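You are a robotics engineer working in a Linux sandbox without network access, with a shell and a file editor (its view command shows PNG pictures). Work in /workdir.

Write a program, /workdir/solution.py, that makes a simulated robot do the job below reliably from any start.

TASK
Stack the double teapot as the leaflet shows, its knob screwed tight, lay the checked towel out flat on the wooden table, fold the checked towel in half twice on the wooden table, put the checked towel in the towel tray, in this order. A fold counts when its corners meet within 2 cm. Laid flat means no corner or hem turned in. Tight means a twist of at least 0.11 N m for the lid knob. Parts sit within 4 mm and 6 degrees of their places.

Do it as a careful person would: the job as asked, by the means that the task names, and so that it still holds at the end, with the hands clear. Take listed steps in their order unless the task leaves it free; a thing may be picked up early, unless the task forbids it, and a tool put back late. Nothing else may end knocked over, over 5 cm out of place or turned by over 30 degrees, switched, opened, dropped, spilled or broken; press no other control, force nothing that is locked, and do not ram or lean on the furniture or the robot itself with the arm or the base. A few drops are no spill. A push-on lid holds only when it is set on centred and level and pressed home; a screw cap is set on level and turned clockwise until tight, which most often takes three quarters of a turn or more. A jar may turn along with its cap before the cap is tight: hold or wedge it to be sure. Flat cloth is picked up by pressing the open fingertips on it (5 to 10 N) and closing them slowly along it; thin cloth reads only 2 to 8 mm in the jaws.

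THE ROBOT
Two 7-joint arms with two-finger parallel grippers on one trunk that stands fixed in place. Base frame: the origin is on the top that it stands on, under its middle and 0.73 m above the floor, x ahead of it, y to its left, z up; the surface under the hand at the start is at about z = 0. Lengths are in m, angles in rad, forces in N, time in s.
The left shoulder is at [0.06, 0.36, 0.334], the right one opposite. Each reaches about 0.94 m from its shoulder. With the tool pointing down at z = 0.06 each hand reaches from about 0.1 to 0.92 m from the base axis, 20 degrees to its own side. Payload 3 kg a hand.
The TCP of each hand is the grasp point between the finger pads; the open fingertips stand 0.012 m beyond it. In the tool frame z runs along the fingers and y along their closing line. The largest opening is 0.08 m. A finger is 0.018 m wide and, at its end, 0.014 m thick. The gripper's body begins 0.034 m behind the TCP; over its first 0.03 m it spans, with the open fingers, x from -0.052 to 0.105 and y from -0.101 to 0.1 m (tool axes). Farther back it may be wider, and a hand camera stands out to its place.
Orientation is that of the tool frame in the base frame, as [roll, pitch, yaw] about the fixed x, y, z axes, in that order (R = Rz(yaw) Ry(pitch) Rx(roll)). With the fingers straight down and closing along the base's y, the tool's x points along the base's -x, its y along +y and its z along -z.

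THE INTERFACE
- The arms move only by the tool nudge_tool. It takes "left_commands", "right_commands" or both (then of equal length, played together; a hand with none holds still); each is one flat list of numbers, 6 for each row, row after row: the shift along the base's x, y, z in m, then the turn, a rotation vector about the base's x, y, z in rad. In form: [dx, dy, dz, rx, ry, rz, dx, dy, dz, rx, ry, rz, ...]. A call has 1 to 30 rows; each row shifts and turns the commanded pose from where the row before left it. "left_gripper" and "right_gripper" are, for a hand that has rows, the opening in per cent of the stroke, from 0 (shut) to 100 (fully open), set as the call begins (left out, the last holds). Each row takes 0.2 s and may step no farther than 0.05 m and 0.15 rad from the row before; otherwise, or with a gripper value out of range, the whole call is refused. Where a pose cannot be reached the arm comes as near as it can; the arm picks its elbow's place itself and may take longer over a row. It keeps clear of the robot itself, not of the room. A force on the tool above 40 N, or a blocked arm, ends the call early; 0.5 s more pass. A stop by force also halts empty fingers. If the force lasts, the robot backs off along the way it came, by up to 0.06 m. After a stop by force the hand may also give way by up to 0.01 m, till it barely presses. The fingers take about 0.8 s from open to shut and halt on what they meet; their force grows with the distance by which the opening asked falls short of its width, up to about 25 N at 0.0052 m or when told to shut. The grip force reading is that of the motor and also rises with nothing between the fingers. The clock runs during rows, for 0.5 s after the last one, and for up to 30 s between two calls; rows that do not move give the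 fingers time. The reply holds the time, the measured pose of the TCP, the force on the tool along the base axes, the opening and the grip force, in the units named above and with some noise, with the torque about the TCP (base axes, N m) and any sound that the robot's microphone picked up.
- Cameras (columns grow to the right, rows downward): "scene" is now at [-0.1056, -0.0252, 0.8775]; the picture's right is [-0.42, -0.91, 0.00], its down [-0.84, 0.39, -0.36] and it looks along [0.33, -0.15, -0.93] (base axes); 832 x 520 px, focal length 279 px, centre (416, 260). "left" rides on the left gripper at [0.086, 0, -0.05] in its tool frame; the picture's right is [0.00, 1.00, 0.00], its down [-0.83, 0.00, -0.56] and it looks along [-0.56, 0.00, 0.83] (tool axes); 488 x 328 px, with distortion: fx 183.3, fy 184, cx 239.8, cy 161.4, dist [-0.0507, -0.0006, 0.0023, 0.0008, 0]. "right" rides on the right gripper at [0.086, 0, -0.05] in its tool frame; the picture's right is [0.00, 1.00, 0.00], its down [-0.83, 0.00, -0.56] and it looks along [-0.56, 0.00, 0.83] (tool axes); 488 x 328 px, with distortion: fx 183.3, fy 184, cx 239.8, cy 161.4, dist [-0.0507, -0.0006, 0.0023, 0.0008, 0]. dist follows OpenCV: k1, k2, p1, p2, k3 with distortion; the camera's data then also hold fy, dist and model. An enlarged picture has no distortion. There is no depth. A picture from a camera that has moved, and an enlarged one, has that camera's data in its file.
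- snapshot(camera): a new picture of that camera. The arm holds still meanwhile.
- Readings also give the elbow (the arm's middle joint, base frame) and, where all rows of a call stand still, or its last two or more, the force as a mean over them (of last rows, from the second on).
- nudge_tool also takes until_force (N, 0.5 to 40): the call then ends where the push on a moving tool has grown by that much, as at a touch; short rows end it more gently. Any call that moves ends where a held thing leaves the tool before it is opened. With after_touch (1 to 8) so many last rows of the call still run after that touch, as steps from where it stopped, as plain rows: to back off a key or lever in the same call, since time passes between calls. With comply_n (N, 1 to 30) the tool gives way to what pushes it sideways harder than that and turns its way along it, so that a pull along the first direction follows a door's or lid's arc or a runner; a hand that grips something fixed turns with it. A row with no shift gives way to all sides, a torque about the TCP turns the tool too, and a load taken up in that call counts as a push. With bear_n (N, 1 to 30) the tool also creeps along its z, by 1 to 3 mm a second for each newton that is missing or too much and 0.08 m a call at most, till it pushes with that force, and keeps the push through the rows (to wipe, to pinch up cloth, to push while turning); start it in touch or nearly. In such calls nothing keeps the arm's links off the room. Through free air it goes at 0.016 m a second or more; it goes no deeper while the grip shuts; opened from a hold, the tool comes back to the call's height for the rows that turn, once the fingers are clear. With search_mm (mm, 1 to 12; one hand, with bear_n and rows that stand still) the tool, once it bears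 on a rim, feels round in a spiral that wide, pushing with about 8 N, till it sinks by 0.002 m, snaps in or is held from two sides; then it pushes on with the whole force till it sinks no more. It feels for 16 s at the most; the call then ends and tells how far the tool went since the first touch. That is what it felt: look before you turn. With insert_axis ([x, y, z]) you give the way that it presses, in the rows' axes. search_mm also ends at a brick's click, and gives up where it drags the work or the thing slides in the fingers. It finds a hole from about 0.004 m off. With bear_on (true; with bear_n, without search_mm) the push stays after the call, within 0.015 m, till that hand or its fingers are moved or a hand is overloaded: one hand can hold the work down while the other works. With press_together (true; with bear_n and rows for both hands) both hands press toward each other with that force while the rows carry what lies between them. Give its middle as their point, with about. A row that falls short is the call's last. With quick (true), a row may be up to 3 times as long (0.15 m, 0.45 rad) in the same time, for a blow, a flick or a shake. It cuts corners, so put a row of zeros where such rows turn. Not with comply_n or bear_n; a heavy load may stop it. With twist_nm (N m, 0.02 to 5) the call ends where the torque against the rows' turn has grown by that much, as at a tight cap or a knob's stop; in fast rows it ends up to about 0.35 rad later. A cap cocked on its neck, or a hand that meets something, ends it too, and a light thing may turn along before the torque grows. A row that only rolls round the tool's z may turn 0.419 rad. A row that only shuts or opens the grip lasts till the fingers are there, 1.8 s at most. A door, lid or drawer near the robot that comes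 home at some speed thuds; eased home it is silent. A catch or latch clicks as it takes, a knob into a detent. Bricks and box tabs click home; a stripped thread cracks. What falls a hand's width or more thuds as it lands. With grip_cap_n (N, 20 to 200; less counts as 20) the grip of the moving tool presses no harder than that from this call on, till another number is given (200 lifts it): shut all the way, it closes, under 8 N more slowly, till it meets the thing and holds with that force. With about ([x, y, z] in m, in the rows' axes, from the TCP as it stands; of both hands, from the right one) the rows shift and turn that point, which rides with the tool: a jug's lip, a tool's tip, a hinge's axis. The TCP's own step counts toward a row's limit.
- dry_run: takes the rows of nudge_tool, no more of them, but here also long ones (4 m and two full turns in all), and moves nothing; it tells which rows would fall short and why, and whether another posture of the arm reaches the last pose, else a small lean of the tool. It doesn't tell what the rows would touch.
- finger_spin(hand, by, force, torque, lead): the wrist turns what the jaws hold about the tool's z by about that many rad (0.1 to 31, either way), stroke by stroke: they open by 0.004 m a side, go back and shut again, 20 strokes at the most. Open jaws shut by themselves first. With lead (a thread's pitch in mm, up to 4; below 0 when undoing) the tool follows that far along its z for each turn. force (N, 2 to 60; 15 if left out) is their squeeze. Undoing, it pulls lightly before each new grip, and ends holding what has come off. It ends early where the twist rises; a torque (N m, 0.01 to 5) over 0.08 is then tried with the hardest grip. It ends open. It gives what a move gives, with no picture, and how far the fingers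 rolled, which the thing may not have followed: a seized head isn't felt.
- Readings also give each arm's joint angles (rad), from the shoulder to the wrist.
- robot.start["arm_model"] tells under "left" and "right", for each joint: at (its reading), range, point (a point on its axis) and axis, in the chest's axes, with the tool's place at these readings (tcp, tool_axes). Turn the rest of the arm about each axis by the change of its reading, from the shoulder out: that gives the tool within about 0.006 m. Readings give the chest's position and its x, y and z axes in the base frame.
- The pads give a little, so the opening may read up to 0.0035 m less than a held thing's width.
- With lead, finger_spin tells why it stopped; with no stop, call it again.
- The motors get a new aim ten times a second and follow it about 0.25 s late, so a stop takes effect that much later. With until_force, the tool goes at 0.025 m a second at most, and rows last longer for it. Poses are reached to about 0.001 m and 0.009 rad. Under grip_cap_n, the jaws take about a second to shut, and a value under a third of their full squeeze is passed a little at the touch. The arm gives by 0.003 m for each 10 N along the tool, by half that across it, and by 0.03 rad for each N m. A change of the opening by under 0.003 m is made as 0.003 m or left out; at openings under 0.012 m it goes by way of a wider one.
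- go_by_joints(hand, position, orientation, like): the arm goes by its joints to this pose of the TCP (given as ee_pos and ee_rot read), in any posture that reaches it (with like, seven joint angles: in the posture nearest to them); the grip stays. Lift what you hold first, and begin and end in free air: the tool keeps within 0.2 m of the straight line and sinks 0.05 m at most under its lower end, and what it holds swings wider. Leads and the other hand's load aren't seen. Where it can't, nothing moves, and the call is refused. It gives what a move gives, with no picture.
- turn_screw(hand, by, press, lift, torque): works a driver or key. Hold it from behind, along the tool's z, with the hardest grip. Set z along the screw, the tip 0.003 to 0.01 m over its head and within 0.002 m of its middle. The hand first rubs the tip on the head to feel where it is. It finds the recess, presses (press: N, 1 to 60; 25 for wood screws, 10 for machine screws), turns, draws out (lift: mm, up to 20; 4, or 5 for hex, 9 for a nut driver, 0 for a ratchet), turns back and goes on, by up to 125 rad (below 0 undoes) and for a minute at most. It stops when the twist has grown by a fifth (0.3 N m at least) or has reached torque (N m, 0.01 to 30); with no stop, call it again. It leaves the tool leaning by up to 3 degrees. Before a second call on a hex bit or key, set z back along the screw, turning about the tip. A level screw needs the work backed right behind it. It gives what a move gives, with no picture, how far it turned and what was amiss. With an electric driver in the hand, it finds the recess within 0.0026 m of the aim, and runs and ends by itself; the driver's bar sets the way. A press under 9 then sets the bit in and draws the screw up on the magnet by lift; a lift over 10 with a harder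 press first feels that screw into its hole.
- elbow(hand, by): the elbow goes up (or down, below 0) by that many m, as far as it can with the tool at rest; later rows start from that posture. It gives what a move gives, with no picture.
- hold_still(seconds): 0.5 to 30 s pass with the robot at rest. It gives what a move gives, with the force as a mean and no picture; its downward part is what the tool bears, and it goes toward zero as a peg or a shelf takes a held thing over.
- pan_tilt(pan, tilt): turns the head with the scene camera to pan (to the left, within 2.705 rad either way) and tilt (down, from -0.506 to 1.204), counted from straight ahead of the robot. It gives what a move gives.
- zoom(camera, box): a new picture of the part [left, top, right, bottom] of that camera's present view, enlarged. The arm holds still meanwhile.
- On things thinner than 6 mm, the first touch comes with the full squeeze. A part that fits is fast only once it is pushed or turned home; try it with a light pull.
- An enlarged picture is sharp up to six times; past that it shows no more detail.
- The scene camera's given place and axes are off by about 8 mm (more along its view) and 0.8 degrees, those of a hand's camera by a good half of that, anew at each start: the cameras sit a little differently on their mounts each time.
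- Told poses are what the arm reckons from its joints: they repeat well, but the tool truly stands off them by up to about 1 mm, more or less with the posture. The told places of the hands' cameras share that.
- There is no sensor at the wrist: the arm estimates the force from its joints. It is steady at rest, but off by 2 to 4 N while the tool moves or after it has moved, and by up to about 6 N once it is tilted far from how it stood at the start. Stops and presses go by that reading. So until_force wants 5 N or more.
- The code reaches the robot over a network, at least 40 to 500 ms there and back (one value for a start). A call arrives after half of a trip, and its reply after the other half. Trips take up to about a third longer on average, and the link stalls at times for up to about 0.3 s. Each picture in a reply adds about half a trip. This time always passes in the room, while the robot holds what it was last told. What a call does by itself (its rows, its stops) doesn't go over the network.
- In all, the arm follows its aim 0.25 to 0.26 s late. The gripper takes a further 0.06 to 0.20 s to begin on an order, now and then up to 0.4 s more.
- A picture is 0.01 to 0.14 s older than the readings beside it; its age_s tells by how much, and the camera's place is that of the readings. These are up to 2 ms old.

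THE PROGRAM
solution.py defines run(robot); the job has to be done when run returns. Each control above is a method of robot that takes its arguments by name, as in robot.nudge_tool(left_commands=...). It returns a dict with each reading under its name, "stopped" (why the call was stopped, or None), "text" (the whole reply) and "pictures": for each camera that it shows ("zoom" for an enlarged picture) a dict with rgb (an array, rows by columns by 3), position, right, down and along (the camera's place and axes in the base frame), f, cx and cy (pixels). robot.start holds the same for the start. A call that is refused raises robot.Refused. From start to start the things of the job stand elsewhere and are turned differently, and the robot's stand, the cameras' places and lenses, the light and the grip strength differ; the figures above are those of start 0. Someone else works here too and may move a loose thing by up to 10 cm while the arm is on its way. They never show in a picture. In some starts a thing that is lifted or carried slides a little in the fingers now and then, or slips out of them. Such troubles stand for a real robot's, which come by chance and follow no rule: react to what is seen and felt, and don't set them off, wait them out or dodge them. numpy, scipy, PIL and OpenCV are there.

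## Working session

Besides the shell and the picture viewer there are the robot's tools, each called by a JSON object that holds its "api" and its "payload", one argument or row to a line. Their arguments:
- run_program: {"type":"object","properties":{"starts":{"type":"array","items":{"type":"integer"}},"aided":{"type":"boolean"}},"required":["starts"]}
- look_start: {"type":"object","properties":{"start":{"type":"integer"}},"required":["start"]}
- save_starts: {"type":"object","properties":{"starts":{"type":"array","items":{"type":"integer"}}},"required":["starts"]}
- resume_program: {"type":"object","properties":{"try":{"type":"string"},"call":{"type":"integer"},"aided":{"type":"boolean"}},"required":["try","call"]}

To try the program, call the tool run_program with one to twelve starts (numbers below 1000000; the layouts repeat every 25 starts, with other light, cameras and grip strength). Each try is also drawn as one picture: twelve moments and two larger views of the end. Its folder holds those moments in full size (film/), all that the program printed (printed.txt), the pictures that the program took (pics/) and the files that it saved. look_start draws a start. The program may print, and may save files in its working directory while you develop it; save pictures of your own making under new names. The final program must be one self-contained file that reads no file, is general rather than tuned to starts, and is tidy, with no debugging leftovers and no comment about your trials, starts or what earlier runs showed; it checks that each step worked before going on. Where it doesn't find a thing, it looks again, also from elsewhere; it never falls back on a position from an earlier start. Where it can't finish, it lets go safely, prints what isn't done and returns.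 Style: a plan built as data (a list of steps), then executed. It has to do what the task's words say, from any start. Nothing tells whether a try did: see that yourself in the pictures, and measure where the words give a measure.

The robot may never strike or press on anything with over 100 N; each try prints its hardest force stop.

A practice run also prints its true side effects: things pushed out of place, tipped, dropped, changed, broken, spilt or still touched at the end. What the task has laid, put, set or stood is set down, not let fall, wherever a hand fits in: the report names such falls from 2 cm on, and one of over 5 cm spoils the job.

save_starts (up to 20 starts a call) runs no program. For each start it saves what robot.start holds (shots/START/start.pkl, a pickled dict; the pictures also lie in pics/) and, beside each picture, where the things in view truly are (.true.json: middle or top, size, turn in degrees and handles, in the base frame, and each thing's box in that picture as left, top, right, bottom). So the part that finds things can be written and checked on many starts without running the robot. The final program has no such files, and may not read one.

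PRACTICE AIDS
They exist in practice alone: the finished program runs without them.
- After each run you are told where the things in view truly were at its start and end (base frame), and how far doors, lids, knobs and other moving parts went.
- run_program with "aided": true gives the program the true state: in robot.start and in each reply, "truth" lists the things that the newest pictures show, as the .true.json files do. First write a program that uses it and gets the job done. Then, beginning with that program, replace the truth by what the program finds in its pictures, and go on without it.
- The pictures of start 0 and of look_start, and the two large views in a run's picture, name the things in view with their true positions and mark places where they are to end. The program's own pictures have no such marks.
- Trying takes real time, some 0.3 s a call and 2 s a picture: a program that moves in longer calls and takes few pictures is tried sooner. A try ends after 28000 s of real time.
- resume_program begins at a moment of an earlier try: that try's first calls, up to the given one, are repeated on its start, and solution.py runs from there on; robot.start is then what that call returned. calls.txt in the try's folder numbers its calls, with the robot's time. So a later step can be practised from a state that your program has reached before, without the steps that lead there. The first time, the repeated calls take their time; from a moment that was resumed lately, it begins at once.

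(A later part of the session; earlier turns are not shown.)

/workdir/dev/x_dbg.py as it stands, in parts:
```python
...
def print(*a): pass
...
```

```bash
cd /workdir && cat src/m_towel.py dev/x_t.py dev/x_e.py src/z_plan.py
```

```text
# ---------------------------------------------------------------- the towel

def lane(scene):
    """How far along the table the middle of the free strip between tray and board lies."""
    along, kettle = scene.table.along, scene.things[KETTLE].p
    last = kettle @ along - KETTLE.radius - 0.011
    first = last - 0.4 if scene.tray is None else (carry(scene.tray, TRAY_RIM) @ along).max()
    return min((first + last) / 2, last - 0.205)


def in_lane(scene, back, height):
    """The point of the lane that is so far back from the table's edge."""
    return lane(scene) * scene.table.along + (scene.table.edge - back) * scene.table.out + UP * height


def look_at_towel(scene, reach=0.25):
    scene.outline = see_towel(scene, reach)
    return scene.outline.quadrangle(scene.table.along)


def is_rectangle(scene, corners, width, depth, slack=0.016):
    return np.abs(sides_of(corners) - [width, depth] * 2).max() < slack and scene.outline.misfit(corners) < 0.022


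def hem_grip(scene, side, ends, points):
    """A grip across the hem at its left (0) or right (1) corner, or None if that side's hand cannot work there."""
    outward, inward = level(ends[side] - ends[1 - side]), np.cross(level(ends[1] - ends[0]), UP)
    options = (grip_at(ends[side] + 0.015 * inward - 0.016 * outward, outward, rad(lean)) for lean in (0, 8, 15, 23, 30))
    return next((grip for grip in options if workable(scene, scene.arms[side], grip, points)), None)


def swing_corner(scene, side, ends, points):
    """Slides one corner of the hem about the other to where its hand can take it; gives the corners' new places."""
    outward, inward = level(ends[side] - ends[1 - side]), np.cross(level(ends[1] - ends[0]), UP)
    pivot = ends[1 - side]

    def swung(pose, angle):
        return Pose(pivot + (pose.p - pivot) @ turned(angle).T, turned(angle) @ pose.R)

    presses = [grip_at(ends[side] + 0.018 * inward - 0.05 * outward, camera, rad(lean)) for lean in (0, -8) for camera in (inward, -inward)]
    presses += [grip_at(ends[side] + 0.05 * inward - 0.04 * outward, outward, rad(lean)) for lean in (15, 23, 30)]
    for angle in sorted(rad(np.arange(-34.5, 35, 3)), key=abs):
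        places = [swung(Pose(ends, np.eye(3)), angle - spare * np.sign(angle)).p for spare in (0, rad(4))]
        if all(hem_grip(scene, side, place, points) for place in places):
            for press in presses:
                if all(workable(scene, scene.right, pose, points) for pose in (press, swung(press, angle))):
                    slide(scene, press, swung(press, angle))
                    return places[0]
    raise Trouble("the towel's hem is out of reach")


def take_hem(scene):
    """Takes a short side of the towel by its corners."""
    table, outline, points = scene.table, scene.outline, scene.obstacles()
    hems = [outline.quadrangle(table.along)[[3, 2]]] if outline.area > 0.9 * LONG * SHORT else []
    hems = [ends for ends in hems + outline.hems() if level(ends[1] - ends[0]) @ (table.along - table.out) > 0.4]
    if not hems:
        raise Trouble("no short side of the towel lies open")
    ends = hems[0]
    for _ in range(4):
        grips = [hem_grip(scene, side, ends, points) for side in (0, 1)]
        if None not in grips:
            grips = dict(zip(scene.arms, grips))
            approach(scene, grips)
            return pinch(scene, grips)
        ends = swing_corner(scene, grips.index(None), ends, points)
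        look_at_towel(scene)
        ends = np.array([scene.outline.corner_near(end) for end in ends])
    raise Trouble("the towel's hem is out of reach")


def lay_flat(scene):
    """Hangs the towel from a short side and lays it out toward the table's edge."""
    table = scene.table
    if scene.towel is None:
        scene.towel = in_lane(scene, 0.2, 0)
    if is_rectangle(scene, look_at_towel(scene), SHORT, LONG):
        return
    take_hem(scene)
    hold = Hold(scene, scene.arms, slack=0.002)
    halfway = unit(hold.way + table.out)
    hold.move((in_lane(scene, 0.13, 0.2), halfway), (in_lane(scene, 0.06, 0.41), table.out, 10), speed=0.15)
    hold.drape(in_lane(scene, 0.06, 0.045), table.out, LONG - 0.025, (35, -10), speed=0.12)
    let_lie(scene, scene.arms, 0.07, 0.02 * table.out)
    scene.towel = in_lane(scene, 0.22, 0)
    if not is_rectangle(scene, look_at_towel(scene), SHORT, LONG):
        raise Trouble("the towel does not lie flat")


TUNE = dict(unshear=1.0, bias=-0.004, lift=0.04, z=0.018, inset=0.014, drag2=0.015, aside=0.0, wr=0.06)


def fold_once(scene):
    """Lifts the flat towel by the middles of its long sides and lays it down doubled."""
    table, arms = scene.table, scene.arms
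    corners = scene.outline.quadrangle(table.along)
    ends = corners[:2] + LONG / 2 * unit(corners[[3, 2]] - corners[:2])
    lengthwise = level(corners[2] + corners[3] - corners[0] - corners[1])
    ends += np.outer(TUNE["unshear"] * (ends.mean(0) - ends) @ lengthwise + TUNE["bias"], lengthwise)
    across = level(ends[1] - ends[0])
    grips = {arm: grip_at(end + side * 0.014 * across, -across) for arm, end, side in zip(arms, ends, (1, -1))}
    approach(scene, grips)
    pinch(scene, grips)
    hold = Hold(scene, arms)
    hold.move((at_height(hold.middle, 0.22), hold.way), speed=0.1)
    hold.drape(in_lane(scene, 0.05, 0.025), table.out, LONG / 2, (10, 0))
    let_lie(scene, arms, PINCH)
    scene.towel = in_lane(scene, 0.13, 0)
    if not is_rectangle(scene, look_at_towel(scene, 0.19), SHORT + 0.01, LONG / 2, 0.02):
        raise Trouble("the first fold is not neat")


def fold_twice(scene):
    """Raises a ridge across the doubled towel from its crease, takes that at both ends and lays the towel down in four."""
    table, arms = scene.table, scene.arms
    corners = scene.outline.quadrangle(table.along)
    hem, crease = corners[:2].mean(0), corners[2:].mean(0)
    outward = level(crease - hem)
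    hem = hem + TUNE["aside"] * np.cross(outward, UP)
    grips = {scene.left: grip_at(crease - 0.025 * outward, outward, rad(-12)), scene.right: grip_at(hem + TUNE["inset"] * outward, -outward, rad(-12))}
    approach(scene, grips, 0.07)
    scene.right.go(shifted(grips[scene.right], UP * 0.045 - 0.02 * outward), gap=TUNE["wr"])
    pinch(scene, {scene.left: grips[scene.left]}, 3)
    span = grips[scene.left].p - grips[scene.right].p
    scene.left.go(shifted(scene.left.pose, UP * TUNE["lift"]), speed=0.06)
    peek(scene.right)
    scene.right.go(shifted(grips[scene.right], UP * 0.035), Pose(at_height(grips[scene.right].p, TUNE["z"]), grips[scene.right].R), speed=0.08)
    peek(scene.right)
    scene.right.set_gap(0)
    check_held(arms)
    scene.rig.follow({arm: [Pose(at_height(grips[arm].p, 0.07), arm.pose.R)] for arm in arms}, speed=0.06)
    hold = Hold(scene, arms)
    hold.move((at_height(hold.middle, 0.17), hold.way), speed=0.08)
    peek(scene.right)
    end = at_height(hold.middle + 0.06 * hold.way, 0.028)
    hold.drape(end, hold.way, SHORT / 2, drag=TUNE["drag2"], speed=0.06)
    let_lie(scene, arms, PINCH)
    scene.towel = at_height(end - 0.07 * hold.way, 0)
    if not is_rectangle(scene, look_at_towel(scene, 0.14), 0.15, 0.2, 0.02):
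        raise Trouble("the second fold is not neat")


def peek(arm):
    pass


# ---- towel harness
_L={0: [0.5923, 0.0338, 0.3231], 1: [0.6083, -0.0785, 0.3212], 2: [0.4851, -0.0084, 0.3271], 3: [0.6003, -0.0188, 0.306], 4: [0.6047, 0.0371, 0.3303], 5: [0.4834, -0.0389, 0.3798], 6: [0.6394, 0.0254, 0.3905], 7: [0.5347, 0.0123, 0.3251], 8: [0.5367, -0.0232, 0.3087], 9: [0.5669, 0.0525, 0.3565], 10: [0.557, -0.0549, 0.3454], 11: [0.5328, 0.0478, 0.3874], 12: [0.5755, 0.0202, 0.2984], 13: [0.6123, 0.01, 0.343], 14: [0.4835, -0.0402, 0.3624], 15: [0.6558, 0.0258, 0.3743], 16: [0.6169, -0.0519, 0.2944], 17: [0.5571, -0.0508, 0.3551], 18: [0.5583, -0.0457, 0.3456], 19: [0.5971, -0.0014, 0.3179], 20: [0.5279, -0.0221, 0.2838], 21: [0.4845, 0.0264, 0.3851], 22: [0.5513, -0.0948, 0.3177], 23: [0.4846, 0.0174, 0.3115], 24: [0.5566, -0.0557, 0.3205]}
def which(robot): return min(_L,key=lambda s:np.linalg.norm(np.array(_L[s])-robot.start['left_ee_pos']))
def ts(p):
    T=_S[0].table; return str(np.round(np.asarray(p)@np.array([T.along,T.out,UP]).T*1000).astype(int).tolist()).replace(' ','')
def truth(): return np.array(_TR['checked towel']['own_corners'])
def spread(C): return int(1000*max(norm(a-b) for a in C for b in C))
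def _look(r,sc,*a):
    m='%.4f %s mis %.0f c%d'%(sc.outline.area,np.round(1000*sides_of(r)).astype(int),1000*sc.outline.misfit(r),_N[0])
    if 'checked towel' in _TR:
        C=truth(); A=sc.outline.area
        if A>0.09: m+=' open %s top %s z %s'%(_TR['checked towel']['lies_open'],_TR['checked towel']['top_z'],(1000*C[[0,3],2]).astype(int))
        elif norm(C[0]-C[1])<0.08 and norm(C[0]-C[3])>0.2: m+=' F1 %s %s hem %s'%(ts(C[0]-C[1]),ts(C[3]-C[2]),ts(r[:2].mean(0)-C.mean(0)))
        elif spread(C)<150: m+=' F2 %d %s'%(spread(C),ts(C-r[norm(r-C.mean(0)).argmin()]))
    if sc.outline.area>0.075 or 'F' in m or not hasattr(sc,'flat') and 0: log('  see',m)
_wrap('look_at_towel',_look)
_wrap('pinch',lambda r,sc,g,*a:log('  pinch',*['%s %.1f'%(a.name[0],1000*a.gap) for a in g]))
_wrap('slide',lambda r,sc,g,goal:log('  slide',ts(goal.p-g.p)))
def peek(a): a.rig.call('zoom',camera=a.name,box=[120,110,360,271])
def quick_survey(sc):
    PARTS.clear(); survey(sc); T=sc.table
    if 0: log('edge err %.0f facing %.1f'%(1000*(T.edge-np.array(_TR['wooden table']['top'])@T.out-0.395),np.degrees(T.facing)+90-_TR['wooden table']['yaw']),'tray',sc.tray is not None and ts(sc.tray.p-at_height(_TR['towel tray'].get('top',_TR['towel tray'].get('centre')),0)),'leaflet',sc.leaflet is not None)
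    sc.right.go(within_reach(sc.right,Pose(at_height(sc.right.pose.p,0.3),sc.right.pose.R))); sc.things=finished_stack(sc)
def to_tray(sc,kind,w=0.05,out=0.01,tilt=6,zend=0.045,drag=0.015):
    t=_TR['towel tray']; sc.tray=Pose(at_height(t.get('top',t.get('centre')),0),turned(rad(t['yaw']-90+90))); arm,T=sc.right,sc.table; Q=sc.outline.quadrangle(T.along); mid=Q.mean(0)
    point={'A':Q[0],'B':Q[1:3].mean(0),'D':Q[2]}[kind]; way=level(point-mid); length=2*norm(point-mid)
    cam=max((np.cross(UP,way)*s for s in (1,-1)),key=lambda c:-abs(arm.roll(grip_at(point,c)))); th=rad(tilt)
    grip=Pose(at_height(point-way*(w/2-out-0.012*np.sin(th)),0.012+(w/2+0.014)*np.sin(th)),tool_rot(bearing(cam),leaning(-way,th)))
    sc.travel(arm,shifted(grip,UP*0.04),gap=w); press_on(arm,grip,3); z=arm.pose.p[2]; peek(arm)
    for k in range(1,6): persist(arm.nudge,-way*w/10-UP*w/10*np.sin(th)*(k<5),2,gap=w*(1-k/5))
    persist(arm.set_gap,0); peek(arm); log('  scoop',kind,'dz %.1f gap %.1f'%(1000*(z-grip.p[2]),1000*arm.gap))
    hold=Hold(sc,[arm],way); R=turned(wrap(2*(bearing(sc.tray.R[:,0])-bearing(Q[1]+Q[2]-Q[0]-Q[3])))/2)
    hold.move((at_height(mid+0.3*(point-mid),length+0.03),way),speed=0.08); peek(arm); log('  hang',spread(truth()),ts(truth()-arm.pose.p))
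    end=at_height(sc.tray.p+R@(point-mid-0.025*way),zend); way=R@way
    hold.move((at_height(end-way*length,length+0.04),way)); hold.drape(end,way,length-0.015,drag=drag,speed=0.06); peek(arm)
    let_lie(sc,[arm],0.04); sc.towel=sc.tray.p; Q=look_at_towel(sc,0.17); log('  in tray',(1000*carry(inverse(sc.tray),Q)[:,:2]).round().tolist())
def run(robot):
    sc=Scene(robot); n=which(robot); i=[0,2,6,8,10,17,19,22].index(n)
    TUNE.update(lift=(0.04,0.06)[i%2]); log('lift',TUNE['lift'])
    if not carry_out(sc,Step('survey',quick_survey,(),2)): return
    if not carry_out(sc,Step('lay',lay_flat,(),3)): return
    if not succeeds(sc,'fold1',fold_once) and not 0.045<sc.outline.area<0.065: return
    if not succeeds(sc,'fold2',fold_twice) and not sc.outline.area<0.04: return
    succeeds(sc,'tray',to_tray,'ABD'[i%3])
# ---------------------------------------------------------------- the plan

Step = namedtuple("Step", "name action arguments tries")
PLAN = [
    Step("find the things", survey, (), 3),
    Step("move parts that would be hard to reach", clear_the_way, (), 4),
    Step("set the teapot on the kettle", stack, (TEAPOT,), 5),
    Step("put the strainer in the teapot", stack, (STRAINER,), 5),
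    Step("put the lid on the strainer", stack, (LID,), 5),
    Step("put the collar on the stud", stack, (COLLAR,), 5),
    Step("put the knob on the stud", stack, (KNOB,), 5),
    Step("screw the knob tight", screw_knob, (), 2),
]


def back_off(scene):
    """Draws the hands up from whatever went wrong; empty fingers open first."""
    for arm in (scene.right, scene.left):
        if arm.pose.p[2] < 0.3:
            if not holds(arm):
                arm.set_gap(min(arm.gap + 0.015, STROKE))
            arm.go(within_reach(arm, shifted(arm.pose, -0.04 * arm.pose.R[:, 2])), speed=0.1)


def let_go(scene):
    """Sets down what is still held."""
    if holds(scene.right):
        kind = scene.right.load.kind
        set_down(scene, [goal for place in free_places(scene, kind, scene.things) for goal in spun(place)])


def succeeds(scene, name, action, *arguments):
    try:
        action(scene, *arguments)
    except (Trouble, scene.rig.robot.Refused) as trouble:
        print("%s: %s" % (name, trouble))
        return False
    return True


def carry_out(scene, step):
    for _ in range(step.tries):
        if succeeds(scene, step.name, step.action, *step.arguments):
            return True
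        succeeds(scene, "back off", back_off)
    return False


def run(robot):
    scene = Scene(robot)
    for index, step in enumerate(PLAN):
        if not carry_out(scene, step):
            succeeds(scene, "let go", let_go)
            print("Not done: " + "; ".join(later.name for later in PLAN[index:]))
            return
    print("The job is done.")
```

```bash
cd /workdir && cat src/a_geom.py src/b_arm.py
```

```text
import itertools
from collections import namedtuple

import cv2
import numpy as np
from scipy.ndimage import gaussian_filter1d, minimum_filter1d
from scipy.optimize import least_squares
from scipy.spatial import cKDTree
from scipy.spatial.transform import Rotation

# ---------------------------------------------------------------- geometry

UP = np.array([0.0, 0.0, 1.0])
Pose = namedtuple("Pose", "p R")
rad = np.radians


class Trouble(Exception):
    """A step did not work out and may be tried again."""


def norm(v):
    return np.linalg.norm(v, axis=-1)


def unit(v):
    v = np.asarray(v, float)
    return v / np.maximum(norm(v), 1e-12)[..., None]


def wrap(angle):
    return (angle + np.pi) % (2 * np.pi) - np.pi


def heading(angle):
    angle = np.asarray(angle, float)
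    return np.stack([np.cos(angle), np.sin(angle), 0 * angle], -1)


def bearing(v):
    return np.arctan2(v[..., 1], v[..., 0])


def at_height(p, z):
    return np.array([p[0], p[1], z])


def turn(rotvec):
    return Rotation.from_rotvec(rotvec).as_matrix()


def turned(angle):
    return turn(UP * angle)


def rotvec(R):
    return Rotation.from_matrix(R).as_rotvec()


def angle_between(a, b):
    return np.arctan2(norm(np.cross(a, b)), np.dot(a, b))


def swing(a, b):
    """The least rotation that takes direction a to direction b."""
    return turn(unit(np.cross(a, b)) * angle_between(a, b))


def tool_rot(yaw, pointing=-UP):
    """Tool axes with the camera side toward yaw, leaned so that the fingers point as given."""
    c, s = np.cos(yaw), np.sin(yaw)
    return swing(-UP, pointing) @ np.array([[c, s, 0], [s, -c, 0], [0, 0, -1.0]])


def tool_yaw(R):
    return bearing(swing(R[:, 2], -UP) @ R[:, 0])


def compose(a, b):
    return Pose(a.p + a.R @ b.p, a.R @ b.R)


def inverse(a):
    return Pose(-a.R.T @ a.p, a.R.T)


def shifted(pose, by):
    return Pose(pose.p + by, pose.R)


def about(pose, pivot, R):
    """The pose turned about a point, with both the point and the turn given in its own frame."""
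    return compose(pose, Pose(pivot - R @ pivot, R))


def carry(pose, points):
    return pose.p + np.asarray(points) @ pose.R.T


# ---------------------------------------------------------------- arms

UPPER_ARM, FOREARM, WRIST_BACK, WRIST_SIDE = 0.3266, 0.3928, 0.207, 0.088
STROKE = 0.08


class Rig:
    """The robot with its latest readings."""

    def __init__(self, robot):
        self.robot = robot
        self.state = dict(robot.start)
        self.left, self.right = Arm(self, "left", rad(135)), Arm(self, "right", rad(225))

    def call(self, control, **arguments):
        reply = getattr(self.robot, control)(**arguments)
        self.state.update(reply)
        return reply

    def play(self, rows, gap=None, **options):
        """Plays rows, given by arm. Tells whether a stop that was asked for ended them."""
        count = len(next(iter(rows.values())))
        for part in np.array_split(np.arange(count), (count + 29) // 30):
            arguments = dict(options)
            for arm, own in rows.items():
                arguments[arm.name + "_commands"] = np.asarray(own, float)[part].ravel().tolist()
                if gap is not None:
                    arguments[arm.name + "_gripper"] = float(np.clip(100 * gap / STROKE, 0, 100))
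            stopped = self.call("nudge_tool", **arguments)["stopped"]
            if stopped and ("as was asked" in stopped or "by the amount" in stopped):
                return True
            if stopped:
                raise Trouble(stopped)
        return False

    def follow(self, paths, speed=0.22, **options):
        """Moves arms together through their poses, easing in and out at each."""
        rows = {arm: [] for arm in paths}
        last = {arm: arm.pose for arm in paths}
        for goals in zip(*paths.values()):
            legs = {arm: arm.leg(last[arm], goal) for arm, goal in zip(paths, goals)}
            for arm, own in paced(legs, speed).items():
                rows[arm] += own
            last = dict(zip(paths, goals))
        self.play(rows, **options)
        for arm, goal in last.items():
            if norm(arm.pose.p - goal.p) > 0.015:
                raise Trouble("the %s arm falls short" % arm.name)


def row_between(a, b):
    return np.r_[b.p - a.p, rotvec(b.R @ a.R.T)]


def paced(legs, speed):
    """Rows for legs (functions from 0..1 to poses) that start and end slowly."""
    effort = 0.0
    for leg in legs.values():
        poses = [leg(u) for u in np.linspace(0, 1, 9)]
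        steps = np.array([row_between(a, b) for a, b in zip(poses, poses[1:])])
        effort = max(effort, 8 * norm(steps[:, :3]).max() / (0.2 * speed), 8 * norm(steps[:, 3:]).max() / 0.14)
    for count in itertools.count(1):
        shares = np.minimum(0.5 * np.minimum(np.arange(1, count + 1), np.arange(count, 0, -1)), 1.0)
        if shares.sum() >= effort:
            break
    marks = np.r_[0, np.cumsum(shares) / shares.sum()]
    poses = {arm: [leg(u) for u in marks] for arm, leg in legs.items()}
    return {arm: [row_between(a, b) for a, b in zip(own, own[1:])] for arm, own in poses.items()}


class Arm:
    def __init__(self, rig, name, middle_yaw):
        self.rig, self.name, self.middle_yaw = rig, name, middle_yaw
        self.shoulder = np.array(rig.state["chest position"]) + rig.state["arm_model"][name]["point"][0]
        self.mount, self.wood, self.load = np.zeros(6), None, None

    def reading(self, key):
        return np.array(self.rig.state[self.name + "_" + key], float)

    @property
    def pose(self):
        return Pose(self.reading("ee_pos"), Rotation.from_euler("xyz", self.reading("ee_rot")).as_matrix())

    @property
    def gap(self):
        return float(self.reading("finger_gap"))

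    def azimuth(self, p):
        return bearing(p - self.shoulder)

    def radius(self, p):
        return norm((p - self.shoulder)[:2])

    def roll(self, pose):
        """How far the last joint stands from the middle of its range."""
        return wrap(tool_yaw(pose.R) - self.azimuth(pose.p) - self.middle_yaw)

    def joints(self, pose):
        """Elbow and wrist for a pose, and how far the wrist is from the shoulder."""
        outward = unit(np.cross(pose.R[:, 2], heading(self.azimuth(pose.p) - np.pi / 2))) * -1
        wrist = pose.p - WRIST_BACK * pose.R[:, 2] - WRIST_SIDE * outward
        span, along = norm(wrist - self.shoulder), unit(wrist - self.shoulder)
        run = min((UPPER_ARM ** 2 - FOREARM ** 2 + span ** 2) / (2 * span), UPPER_ARM)
        rise = np.sqrt(max(UPPER_ARM ** 2 - run ** 2, 0))
        return self.shoulder + run * along + rise * unit(UP - along[2] * along), wrist, span

    def strain(self, pose):
        """1 where the arm would be stretched too far, -1 where it would be cramped or its elbow swing far back, else 0."""
        elbow, _, span = self.joints(pose)
        return int(span > 0.712) - int(span < 0.215 or (elbow - self.shoulder) @ heading(self.azimuth(pose.p)) < -0.165)

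    def reaches(self, pose):
        return not self.strain(pose) and abs(self.roll(pose)) < rad(152)

    def leg(self, a, b):
        """The way between two poses: straight if short, else round the shoulder."""
        start, sweep = self.azimuth(a.p), wrap(self.azimuth(b.p) - self.azimuth(a.p))
        yaw, spin = tool_yaw(a.R), sweep + self.roll(b) - self.roll(a)
        near = min(self.radius(a.p), self.radius(b.p))
        curved = self.radius((a.p + b.p) / 2) < min(near, 0.36) - 0.01

        def pose_at(u):
            p = a.p + u * (b.p - a.p)
            if curved:
                reach = self.radius(a.p) + u * (self.radius(b.p) - self.radius(a.p))
                p = at_height(self.shoulder + reach * heading(start + u * sweep), p[2])
            return Pose(p, tool_rot(yaw + u * spin, unit((1 - u) * a.R[:, 2] + u * b.R[:, 2])))

        return pose_at

    def go(self, *poses, **options):
        return self.rig.follow({self: poses}, **options)

    def nudge(self, by, count=1, spin=0.0, rest=0, **options):
        rows = [np.r_[np.asarray(by) / count, UP * spin / count]] * count + [np.zeros(6)] * rest
        return self.rig.play({self: rows}, **options)

    def set_gap(self, gap):
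        self.nudge(0 * UP, gap=gap)
        return self.gap
```

```bash
cd /workdir && cat src/g_scene.py src/c_view.py && cat dev/x_dbg.py dev/mp lg
```

```text
# ---------------------------------------------------------------- what stands where, and ways round it

def box_distance(points, low, high):
    beyond = np.maximum(low - points, points - high)
    return norm(np.maximum(beyond, 0)) + np.minimum(beyond.max(-1), 0)


def segment_distance(points, a, b):
    share = np.clip((points - a) @ (b - a) / ((b - a) @ (b - a) + 1e-12), 0, 1)
    return norm(points - a - share[:, None] * (b - a))


def within_reach(arm, pose):
    """The pose, drawn toward the shoulder or pushed from it till the arm reaches it."""
    step = -0.008 * arm.strain(pose) * heading(arm.azimuth(pose.p))
    for _ in range(40):
        if not arm.strain(pose):
            break
        pose = shifted(pose, step)
    return pose


class Scene:
    """The robot and all that it knows of the table."""

    def __init__(self, robot):
        self.rig = Rig(robot)
        self.left, self.right = self.arms = self.rig.left, self.rig.right
        self.table = self.board = self.leaflet = self.tray = self.towel = self.outline = None
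        self.things, self.stacked = {}, [KETTLE]

    def obstacles(self, things=None, without=()):
        """Points on all that stands on the table."""
        things = self.things if things is None else things
        solids = [(pose, kind.solid) for kind, pose in things.items() if kind not in without]
        solids += [(self.leaflet, LEAFLET_SOLID), (self.tray, TRAY_RIM)]
        return np.vstack([-UP] + [carry(pose, points) for pose, points in solids if pose is not None])

    def off_board(self, points):
        """How far points are outside the board's outline."""
        if self.board is None:
            return np.ones(points.shape[:-1])
        return box_distance(carry(inverse(self.board), points)[..., :2], -BOARD_HALF, BOARD_HALF)

    def headroom(self, tool, gap):
        """How far the fingers, and the rest of the hand, are above table and board."""
        corners = carry(tool, np.array([box(*corner) for corner in hand_boxes(gap)]))
        heights = (corners[..., 2] - BOARD_TOP * (self.off_board(corners) < 0.003)).min(1)
        return heights[:4].min(), heights[4:].min()

    def room(self, arm, tool, gap, points):
        """The least distance from the hand and the arm to the points."""
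        elbow, wrist, _ = arm.joints(tool)
        knuckle = tool.p - WRIST_BACK * tool.R[:, 2]
        links = min(segment_distance(points, a, b).min() - radius
                    for a, b, radius in ((knuckle, wrist, 0.065), (wrist, elbow, 0.07), (elbow, arm.shoulder, 0.08)))
        local = carry(inverse(tool), points[norm(points - tool.p) < 0.25])
        hand = box_distance(local[:, None], *hand_boxes(gap).transpose(1, 0, 2)).min(initial=0.1)
        return min(links, hand, wrist[2] - 0.08, self.headroom(tool, gap)[1])

    def travel(self, arm, goal, **options):
        """Moves the arm to the goal by the lowest way that is clear, also for what it holds."""
        points, gap = self.obstacles(), max(arm.gap, options.get("gap", 0))
        tree, ways = cKDTree(points), []

        def room(tool):
            held = 1.0 if arm.load is None else tree.query(carry(compose(tool, arm.load.pose), arm.load.kind.solid))[0].min()
            return min(held, self.room(arm, tool, gap, points))

        start = arm.pose
        ends = [(end.p, 0.7 * room(end) - 0.001) for end in (start, goal)]
        for height in (0, 0.12, 0.17, 0.22, 0.27, 0.32, 0.38):
            stops = [within_reach(arm, Pose(at_height(end.p, height), end.R)) for end in (start, goal) if height > end.p[2] + 0.01] + [goal]
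            poses = [arm.leg(a, b)(u) for a, b in zip([start] + stops, stops)
                     for u in np.linspace(0, 1, 3 + int(norm(b.p - a.p) / 0.02 + abs(arm.roll(b) - arm.roll(a)) / 0.2))]
            slack = min(room(pose) - min([0.02] + [least + 0.15 * norm(pose.p - p) for p, least in ends]) for pose in poses)
            ways.append((slack, stops))
            if slack >= 0:
                break
        slack, stops = best(ways)[0]
        if slack < -0.012:
            raise Trouble("no clear way for the %s arm" % arm.name)
        arm.go(*stops, **options)


# ---------------------------------------------------------------- cameras

HAND_CAMERA = Pose(np.array([0.086, 0.0, -0.05]), np.array([[0, -0.8275, -0.5615], [1, 0, 0], [0, -0.5615, 0.8275]]))
DIRECTIONS = 8


def hand_pixels(tool, points):
    """Where points fall in the plain picture of a hand camera."""
    local = carry(inverse(compose(tool, HAND_CAMERA)), points)
    xy = local[:, :2] / np.maximum(local[:, 2:], 1e-3)
    return 183.6 * xy * (1 - 0.05 * np.minimum((xy ** 2).sum(1, keepdims=True), 3)) + [240, 162]


def sample(image, pixels, outside=0.0):
    """Interpolated values of an image at an array of pixel positions."""
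    flat = pixels.reshape(-1, 2)
    padded = np.zeros(((len(flat) // 512 + 1) * 512, 2), np.float32)
    padded[:len(flat)] = np.clip(flat, -9, 9999)
    values = cv2.remap(image, padded.reshape(-1, 512, 2), None, cv2.INTER_LINEAR, borderValue=(outside,) * 4)
    return values.reshape((-1,) + image.shape[2:])[:len(flat)].reshape(pixels.shape[:-1] + image.shape[2:])


def disc(radius):
    return cv2.getStructuringElement(cv2.MORPH_ELLIPSE, (2 * int(radius) + 1,) * 2)


def hues(rgb):
    """Red and blue against green, as logarithms."""
    log = np.log(cv2.GaussianBlur(np.asarray(rgb, np.float32), (0, 0), 0.7) + 2)
    return log[..., ::2] - log[..., 1:2]


def wood_hue(rgb):
    """The hue of the table in this light: the commonest warm one."""
    values = hues(rgb).reshape(-1, 2)
    wood = np.array([0.24, -0.4])
    for reach in (0.25, 0.15, 0.08, 0.08):
        wood = np.median(np.vstack([values[norm(values - wood) < reach], wood]), axis=0)
    return wood


def colour_classes(rgb, wood):
    red, blue = np.moveaxis(hues(rgb) - wood, -1, 0)
    cool = blue > 0.16 - 0.15 * np.clip(red, -0.4, 0)
    grey = cool & (red > -0.42) & (red < 0.05)
    wooden = ~cool & (blue > -0.5) & (red > -0.2) & (red < 0.4)
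    level = rgb.mean(2) / np.median(rgb.mean(2)[wooden] if wooden.any() else rgb)
    reddish = (red > 0.2) & (blue > 0.15)
    white = np.median(blue[reddish]) if reddish.sum() > 30 else 0.37
    cloth = (blue > 0.6 * white) & (blue < white + 0.1 + 0.2 * np.maximum(red, 0)) & (red > -0.5 * white - 0.09) & (level > 0.2)
    cloth |= (red > 0.2) & (blue > 0.22 * white) & (blue < white + 0.3) & (level > 0.15)
    classes = dict(wood=wooden, cool=cool, grey=grey, dark=grey & (level < 0.85), light=grey & (level > 0.6), blue=cool & (red < -0.42),
                   yellow=(blue <= -0.5) & (red < 0.18), cloth=cloth, check=cloth & (blue > 0.8 * white) & (red > 0.13 - 0.5 * white))
    return {name: mask.astype(np.float32) for name, mask in classes.items()}


class View:
    """An enlarged picture with its camera, corrected by the measured error of the camera's mount."""

    def __init__(self, picture, mount, wood):
        self.told = Pose(np.array(picture["position"]), Rotation.from_matrix(
            np.column_stack([picture[key] for key in ("right", "down", "along")])).as_matrix())
        self.f, self.centre = picture["f"], np.array([picture["cx"], picture["cy"]]) - 0.5
        self.rgb = cv2.GaussianBlur(np.asarray(picture["rgb"], np.float32), (0, 0), 0.9)
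        self.clear = np.zeros(self.rgb.shape[:2], np.float32)
        self.clear[3:-3, 3:-3] = 1
        level = cv2.GaussianBlur(self.rgb.mean(2), (0, 0), 3)[..., None] + 0.2 * np.median(self.rgb) + 3
        self.slopes = [cv2.Sobel(self.rgb, -1, *order, scale=0.125) / level for order in ((1, 0), (0, 1))]
        self.colours, self.spreads = colour_classes(self.rgb, wood), {}
        self.remount(mount)

    def remount(self, mount):
        self.camera = compose(self.told, Pose(mount[:3], turn(mount[3:])))
        return self

    def project(self, points):
        local = (points - self.camera.p) @ self.camera.R
        return self.f * local[..., :2] / np.maximum(local[..., 2:], 1e-3) + self.centre

    def scale(self, point):
        """Pixels to the metre at a point."""
        return self.f / max((point - self.camera.p) @ self.camera.R[:, 2], 1e-3)

    def on_plane(self, pixels, z):
        rays = np.concatenate([(pixels - self.centre) / self.f, np.ones(pixels.shape[:-1] + (1,))], -1) @ self.camera.R.T
        return self.camera.p + rays * (z - self.camera.p[2]) / np.minimum(rays[..., 2:], -1e-3)

    def sees(self, points):
        return sample(self.clear, self.project(points)) > 0.5

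    def hide(self, points, margin=2):
        """Leaves out the part of the picture that a convex body covers."""
        hull = cv2.convexHull(np.clip(self.project(points), -9999, 9999).round().astype(np.int32))
        cv2.fillConvexPoly(self.clear, hull, 0)
        cv2.polylines(self.clear, [hull], True, 0, 2 * margin)

    def paint(self, colour, points):
        """At which of the points a colour shows."""
        return sample(self.colours[colour] * self.clear, self.project(points)) > 0.5

    def edge(self, dx, dy, normals):
        """From 0 to 1: how clearly slopes make an edge across the normals."""
        across = ((dx * normals[..., :1] + dy * normals[..., 1:]) ** 2).mean(-1)
        total = (dx ** 2 + dy ** 2).mean(-1) + 1e-9
        return (across / total) ** 4 * across / (across + 0.035 ** 2), np.sqrt(across)

    def spread(self, reach):
        """For each direction, the clearest edge within reach of each pixel."""
        if reach not in self.spreads:
            normals = heading(np.arange(DIRECTIONS) * np.pi / DIRECTIONS)[:, :2].astype(np.float32)
            self.spreads[reach] = np.array([cv2.dilate(self.edge(*self.slopes, n)[0], disc(reach)) for n in normals])
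        return self.spreads[reach]

    def match(self, pixels, normals, reach):
        """For points of a contour: the edge that each belongs to, and how clear that is."""
        steps = np.linspace(-reach - 1, reach + 1, 2 * int(reach + 1) * 2 + 1)
        probes = pixels[:, None] + steps[:, None] * normals[:, None]
        clarity, height = self.edge(*(sample(s, probes) for s in self.slopes), normals[:, None])
        before, here, after = height[:, :-2], height[:, 1:-1], height[:, 2:]
        merit = clarity[:, 1:-1] * np.sqrt(here) * ((here >= before) & (here > after)) / (1 + 2 * (steps[1:-1] / reach) ** 2)
        best = np.arange(len(pixels)), merit.argmax(1)
        fine = 0.5 * (before - after)[best] / np.minimum((before + after - 2 * here)[best], -1e-9)
        offset = steps[1:-1][best[1]] + np.clip(fine, -0.5, 0.5) * (steps[1] - steps[0])
        return pixels + offset[:, None] * normals, clarity[:, 1:-1][best] * (merit[best] > 0)


def hand_boxes(gap):
    """The hand as boxes (low and high corners) in the tool's frame; the fingers come first."""
    fingers = [((-wide, gap / 2, back), (wide, gap / 2 + thick, front))
               for wide, thick, back, front in ((0.009, 0.016, -0.01, 0.012), (0.011, 0.027, -0.034, -0.01))]
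    fingers += [((low[0], -high[1], low[2]), (high[0], -low[1], high[2])) for low, high in fingers]
    return np.array(fingers + [((-0.027, -0.101, -0.11), (0.027, 0.101, -0.034)), ((-0.052, -0.02, -0.11), (0, 0.02, -0.034)),
                               ((0, -0.025, -0.11), (0.112, 0.025, -0.034)), ((-0.046, -0.046, -0.2), (0.046, 0.046, -0.11))])


def box(low, high):
    return np.array(list(itertools.product(*zip(low, high))))


def look(arm, points=None):
    """An enlarged picture of the points, or of all in sight, by the arm's camera."""
    pixels = np.array([[0, 0], [488, 328]]) if points is None else np.clip(hand_pixels(arm.pose, points), 0, [488, 328])
    middle, size = (pixels.min(0) + pixels.max(0)) / 2, np.ptp(pixels, axis=0)
    half = np.array([244, 164]) * np.clip(max(size / [488, 328]), 1 / 6, 1)
    middle = np.clip(middle, half, [488, 328] - half)
    frame = [int(round(v)) for v in np.r_[middle - half, middle + half]]
    picture = arm.rig.call("zoom", camera=arm.name, box=frame)["pictures"]["zoom"]
    if arm.wood is None:
        arm.wood = wood_hue(picture["rgb"])
    view = View(picture, arm.mount, arm.wood)
    for low, high in hand_boxes(arm.gap)[:4]:
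        view.hide(carry(arm.pose, box(low, high)), 4)
    return view




# ---- development tracing
import time as _time, traceback as _tb
np.set_printoptions(precision=4, suppress=True, linewidth=170)
VERBOSE = 0
def print(*a): pass
_LOG = open('log.txt', 'w'); _S = []; _TR = {}
_NAMES = dict(kettle='enamel kettle', teapot='enamel teapot', strainer='tea strainer', lid='teapot lid', knob='lid knob', collar='knob collar')
def log(*a):
    __import__('builtins').print('%.0f' % float(_S[0].rig.state['t']) if _S else '', *a, file=_LOG, flush=True)
def _mm(v): return '(' + ' '.join('%.1f' % (1000 * x) for x in v) + ')'
def _err(kind, pose):
    t = _TR.get(_NAMES[kind.name])
    if not t: return ''
    d = carry(pose, kind.centre) - t['centre']
    if kind.limbs: d += heading(rad(t['yaw'])) * (0.003 if kind is TEAPOT else 0.0017)
    return 'err' + _mm(d) + ' tilt %.0f/%s' % (np.degrees(tilt_of(pose)), t['tilt'])
_Scene_init = Scene.__init__
def _init(self, robot):
    if 'arm_model' not in robot.start:
        robot.start['arm_model'] = {'left': {'point': [[0.06, 0.36, 0]]}, 'right': {'point': [[0.06, -0.36, 0]]}}; robot.start['chest position'] = [0, 0, 0.334]
    _Scene_init(self, robot); _S.append(self)
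Scene.__init__ = _init
_call = Rig.call; _N = [0, 0]
def _traced_call(self, control, **kw):
    r = _call(self, control, **kw); _N[0] += 1; _N[1] += control == 'zoom'
    for t in r.get('truth') or []: _TR[t['name']] = t
    extra = [x for x in r['text'].split('\n') if 'heard' in x or 'short' in x or 'reach' in x]
    if (r['stopped'] and 'as was asked' not in r['stopped']) or extra: log('   call', _N[0], str(r['stopped'])[8:80], [x[:10] + x[-90:] for x in extra], r.get('right_ee_pos'))
    return r
Rig.call = _traced_call
def _wrap(name, show):
    f = globals()[name]
    def g(*a, **k):
        t0 = _time.process_time(); r = f(*a, **k); m = show(r, *a, **k)
        if m: log(name, m, '[c%d p%d %.1fs]' % (_N[0], _N[1], _time.process_time() - t0))
        return r
    globals()[name] = g
if 0: _wrap('fit', lambda r, kind, poses, views, span, rise=1, *a, **k: None if span == 0.015 or span == 0.016 else '%s %.2f %s %s' % (kind.name, r[0], _mm(r[1].p), _err(kind, r[1])))
if 0: _wrap('calibrate', lambda r, s: _mm(s.right.mount))
if 0: _wrap('detect', lambda r, kind, *a: kind.name + str([(round(float(q), 2), p.p[:2].round(3).tolist()) for q, p in r]))
_wrap('choose_grasp', lambda r, s, kind, pose, things, leans=0, *a, **k: None if leans == (0,) else kind.name + (' None' if r is None else ' lean %.0f tilt %.0f roll %.0f' % (np.degrees(angle_between(-r.R[:, 2], pose.R[:, 2])), np.degrees(angle_between(r.R[:, 2], -UP)), np.degrees(s.right.roll(r)))))
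_wrap('pick', lambda r, s, kind, tool: 'gap %.4f' % s.right.gap)
_wrap('feel_way', lambda r, arm, g, *a, **k: '%s dz %.1f' % (r, 1000 * (arm.pose.p[2] - g.p[2])))
_wrap('set_down', lambda r, s, g: _mm(s.right.pose.p))
_wrap('seen_in_hand', lambda r, s, v: _err(s.right.load.kind, compose(s.right.pose, s.right.load.pose)))
_succeeds = succeeds
def succeeds(scene, name, action, *a):
    if VERBOSE: log('==', name, '[c%d]' % _N[0])
    def traced(*a):
        try: action(*a)
        except Trouble as t: log('TROUBLE', name, t, 'c%d' % _N[0]); raise
    return _succeeds(scene, name, traced, *a)
#!/bin/bash
# mp cols scale run start:pic,pic ...
c=$1; sc=$2; r=$3; shift 3; f=""
for a in "$@"; do s=${a%%:*}; for p in $(echo ${a#*:} | tr , ' '); do f="$f $(ls /workdir/runs/${r}_start$s/pics/$(printf %03d $((10#$p)))_*.png | head -1)"; done; done
G=${G:-0.8} python /workdir/dev/mont.py /workdir/pics/m0.png $c $sc $f
#!/bin/bash
# lg RUN [width]: logs of a run
for d in /workdir/runs/$1_start*; do echo "-- $(basename $d)"; cut -c1-${2:-200} $d/log.txt; done
```

```bash
cd /workdir && ./lg 043 200 | head -80; for s in 0 17 19; do ls runs/043_start$s/pics | grep png | tr '\n' ' '; echo; done
```

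```text
-- 043_start0
0 lift 0.04
48   pinch l 3.0 r 3.0
71   see 0.1097 [291 392 288 368] mis 18 c38 open 0.97 top 0.019 z [8 1]
71 TROUBLE lay the towel does not lie flat c38
73   see 0.1098 [291 390 289 366] mis 17 c41 open 0.97 top 0.019 z [8 1]
90   pinch l 2.8 r 2.4
113   see 0.1101 [284 392 305 365] mis 22 c59 open 0.97 top 0.024 z [12  1]
113 TROUBLE lay the towel does not lie flat c59
115   see 0.1102 [283 392 302 363] mis 22 c62 open 0.97 top 0.024 z [12  1]
131   pinch l 2.4 r 2.6
154   see 0.1134 [294 389 299 384] mis 17 c80 open 1.0 top 0.013 z [1 1]
175   pinch l 2.8 r 2.8
194   see 0.0604 [289 201 307 213] mis 11 c98 F1 [9,-32,9] [9,8,-1] hem [5,-10,-8]
210   pinch l 4.2
241   see 0.0327 [166 195 154 217] mis 8 c123 F2 58 [[-2,-1,9],[-5,29,7],[50,9,3],[6,26,1]]
254   scoop A dz 0.2 gap 2.8
258   hang 290 [[-1,1,3],[-9,6,3],[57,-73,-268],[32,-84,-268]]
276   in tray [[86.0, 119.0], [-167.0, 21.0], [-114.0, -163.0], [99.0, -82.0]]
-- 043_start10
0 lift 0.04
41   slide [-28,-12,0]
56   slide [-42,-3,0]
68    call 36  ['left hand  arm can: row 21 (row 21: the arm would meet the other arm; short by 0.035 m and 0.14 rad)'] [0.2487, -0.3572, 0.0616]
68 TROUBLE lay the left arm falls short c36
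92    call 45  ['left hand  arm can: row 21 (row 21: the arm would meet the other arm; short by 0.01 m and 0.035 rad)'] [0.2486, -0.3604, 0.0617]
92 TROUBLE lay the left arm falls short c45
94    call 47  ['right handthe arm can: row 1 (row 1: the arm would meet the other arm; short by 0.005 m and 0.0 rad)'] [0.2496, -0.3605, 0.0635]
94 TROUBLE back off the right arm falls short c47
111    call 52  ['left hand  arm can: row 21 (row 21: the arm would meet the other arm; short by 0.016 m and 0.07 rad)'] [0.2483, -0.3589, 0.0619]
111 TROUBLE lay the left arm falls short c52
113    call 54  ['right handthe arm can: row 1 (row 1: the arm would meet the other arm; short by 0.003 m and 0.0 rad)'] [0.2498, -0.359, 0.0643]
113 TROUBLE back off the right arm falls short c54
-- 043_start17
0 lift 0.06
49   pinch l 2.6 r 2.6
74   see 0.1142 [288 408 308 391] mis 17 c38 open 1.0 top 0.011 z [1 6]
96   pinch l 2.9 r 2.9
115   see 0.0605 [302 214 308 199] mis 10 c56 F1 [-11,0,-2] [-9,8,0] hem [3,-2,-3]
136   pinch l 4.3
166   see 0.0325 [203 203 133 148] mis 31 c83 F2 119 [[-3,1,4],[59,-60,1],[73,-62,1],[77,58,1]]
166 TROUBLE fold2 the second fold is not neat c83
181   scoop D dz 0.3 gap 4.8
185   hang 93 [[-24,-6,-237],[12,-43,-218],[56,-51,-218],[27,18,-204]]
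206   in tray [[19.0, 120.0], [-100.0, 107.0], [-34.0, -96.0], [75.0, -51.0]]
-- 043_start19
0 lift 0.04
46    call 27 in row 1 (right hand): the force on the tool passed its limit at 40 N (t [] [0.3133, -0.2674, 0.0146]
49    call 29 in row 1 (right hand): the force on the tool passed its limit at 40 N (t [] [0.3138, -0.2667, 0.0147]
52   pinch l 2.9 r 2.6
76   see 0.1143 [294 386 296 391] mis 19 c40 open 0.98 top 0.021 z [1 1]
98   pinch l 2.9 r 2.7
118   see 0.0611 [291 199 301 215] mis 19 c58 F1 [12,-36,4] [14,10,0] hem [7,-8,-5]
135   pinch l 4.1
164   see 0.0348 [164 198 151 214] mis 32 c83 F2 79 [[-5,0,7],[-19,32,3],[55,6,1],[37,9,1]]
164 TROUBLE fold2 the second fold is not neat c83
178   scoop A dz 0.4 gap 3.0
183   hang 291 [[1,1,-8],[-26,11,8],[41,-90,-249],[26,-89,-261]]
196    call 98  ["right handrm can: row 26 (row 26: the arm would meet the robot's body; short by 0.012 m and 0.0 rad)"] [0.0996, 0.1655, 0.0801]
196 TROUBLE tray the right arm falls short c98
-- 043_start2
0 lift 0.06
30 TROUBLE lay no clear way for the right arm c18
34 TROUBLE lay no clear way for the right arm c21
35 TROUBLE lay no clear way for the right arm c22
-- 043_start22
0 lift 0.06
48    call 27 in row 1 (right hand): the force on the tool passed its limit at 40 N (t [] [0.3702, -0.392, 0.0142]
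53    call 29 in row 1 (right hand): the force on the tool passed its limit at 40 N (t [] [0.3706, -0.3919, 0.0147]
55   pinch l 2.7 r 3.0
80   see 0.1071 [242 389 291 379] mis 14 c40 open 0.94 top 0.019 z [10  1]
80 TROUBLE lay the towel does not lie flat c40
81   see 0.1071 [243 391 290 377] mis 15 c43 open 0.94 top 0.019 z [10  1]
102   pinch l 2.7 r 3.0
127   see 0.1129 [291 391 296 373] mis 14 c61 open 0.98 top 0.022 z [10  1]
127 TROUBLE lay the towel does not lie flat c61
129   see 0.1126 [291 391 296 374] mis 14 c64 open 0.98 top 0.022 z [10  1]
146   pinch l 2.7 r 2.4
171   see 0.1127 [292 392 294 373] mis 14 c82 open 0.98 top 0.022 z [11  2]
171 TROUBLE lay the towel does not lie flat c82
000_left.png 000_right.png 000_scene.png 002_zoom.png 005_zoom.png 006_zoom.png 007_zoom.png 008_zoom.png 009_zoom.png 011_zoom.png 014_zoom.png 016_zoom.png 019_zoom.png 024_zoom.png 028_zoom.png 048_zoom.png 052_zoom.png 056_zoom.png 075_zoom.png 078_zoom.png 082_zoom.png 101_zoom.png 104_zoom.png 122_zoom.png 126_zoom.png 135_zoom.png 137_zoom.png 142_zoom.png 151_zoom.png 155_zoom.png 162_zoom.png 164_zoom.png 170_zoom.png 176_zoom.png 
000_left.png 000_right.png 000_scene.png 002_zoom.png 005_zoom.png 006_zoom.png 007_zoom.png 008_zoom.png 009_zoom.png 011_zoom.png 014_zoom.png 016_zoom.png 019_zoom.png 024_zoom.png 028_zoom.png 048_zoom.png 052_zoom.png 073_zoom.png 077_zoom.png 087_zoom.png 089_zoom.png 094_zoom.png 104_zoom.png 106_zoom.png 110_zoom.png 117_zoom.png 120_zoom.png 126_zoom.png 131_zoom.png 
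000_left.png 000_right.png 000_scene.png 002_zoom.png 005_zoom.png 006_zoom.png 007_zoom.png 008_zoom.png 009_zoom.png 011_zoom.png 014_zoom.png 016_zoom.png 019_zoom.png 024_zoom.png 028_zoom.png 050_zoom.png 054_zoom.png 075_zoom.png 079_zoom.png 089_zoom.png 091_zoom.png 096_zoom.png 106_zoom.png 110_zoom.png 117_zoom.png 120_zoom.png 
```

```bash
cd /workdir && dev/mp 4 0.55 043 0:28,52,78,104,126,135,137,142,155 17:52,77,87,89,94,106 19:54,79,89,91,106 && python -c "
from PIL import Image; print(Image.open('pics/m0.png').size)"
```

```text
(1072, 900)
```

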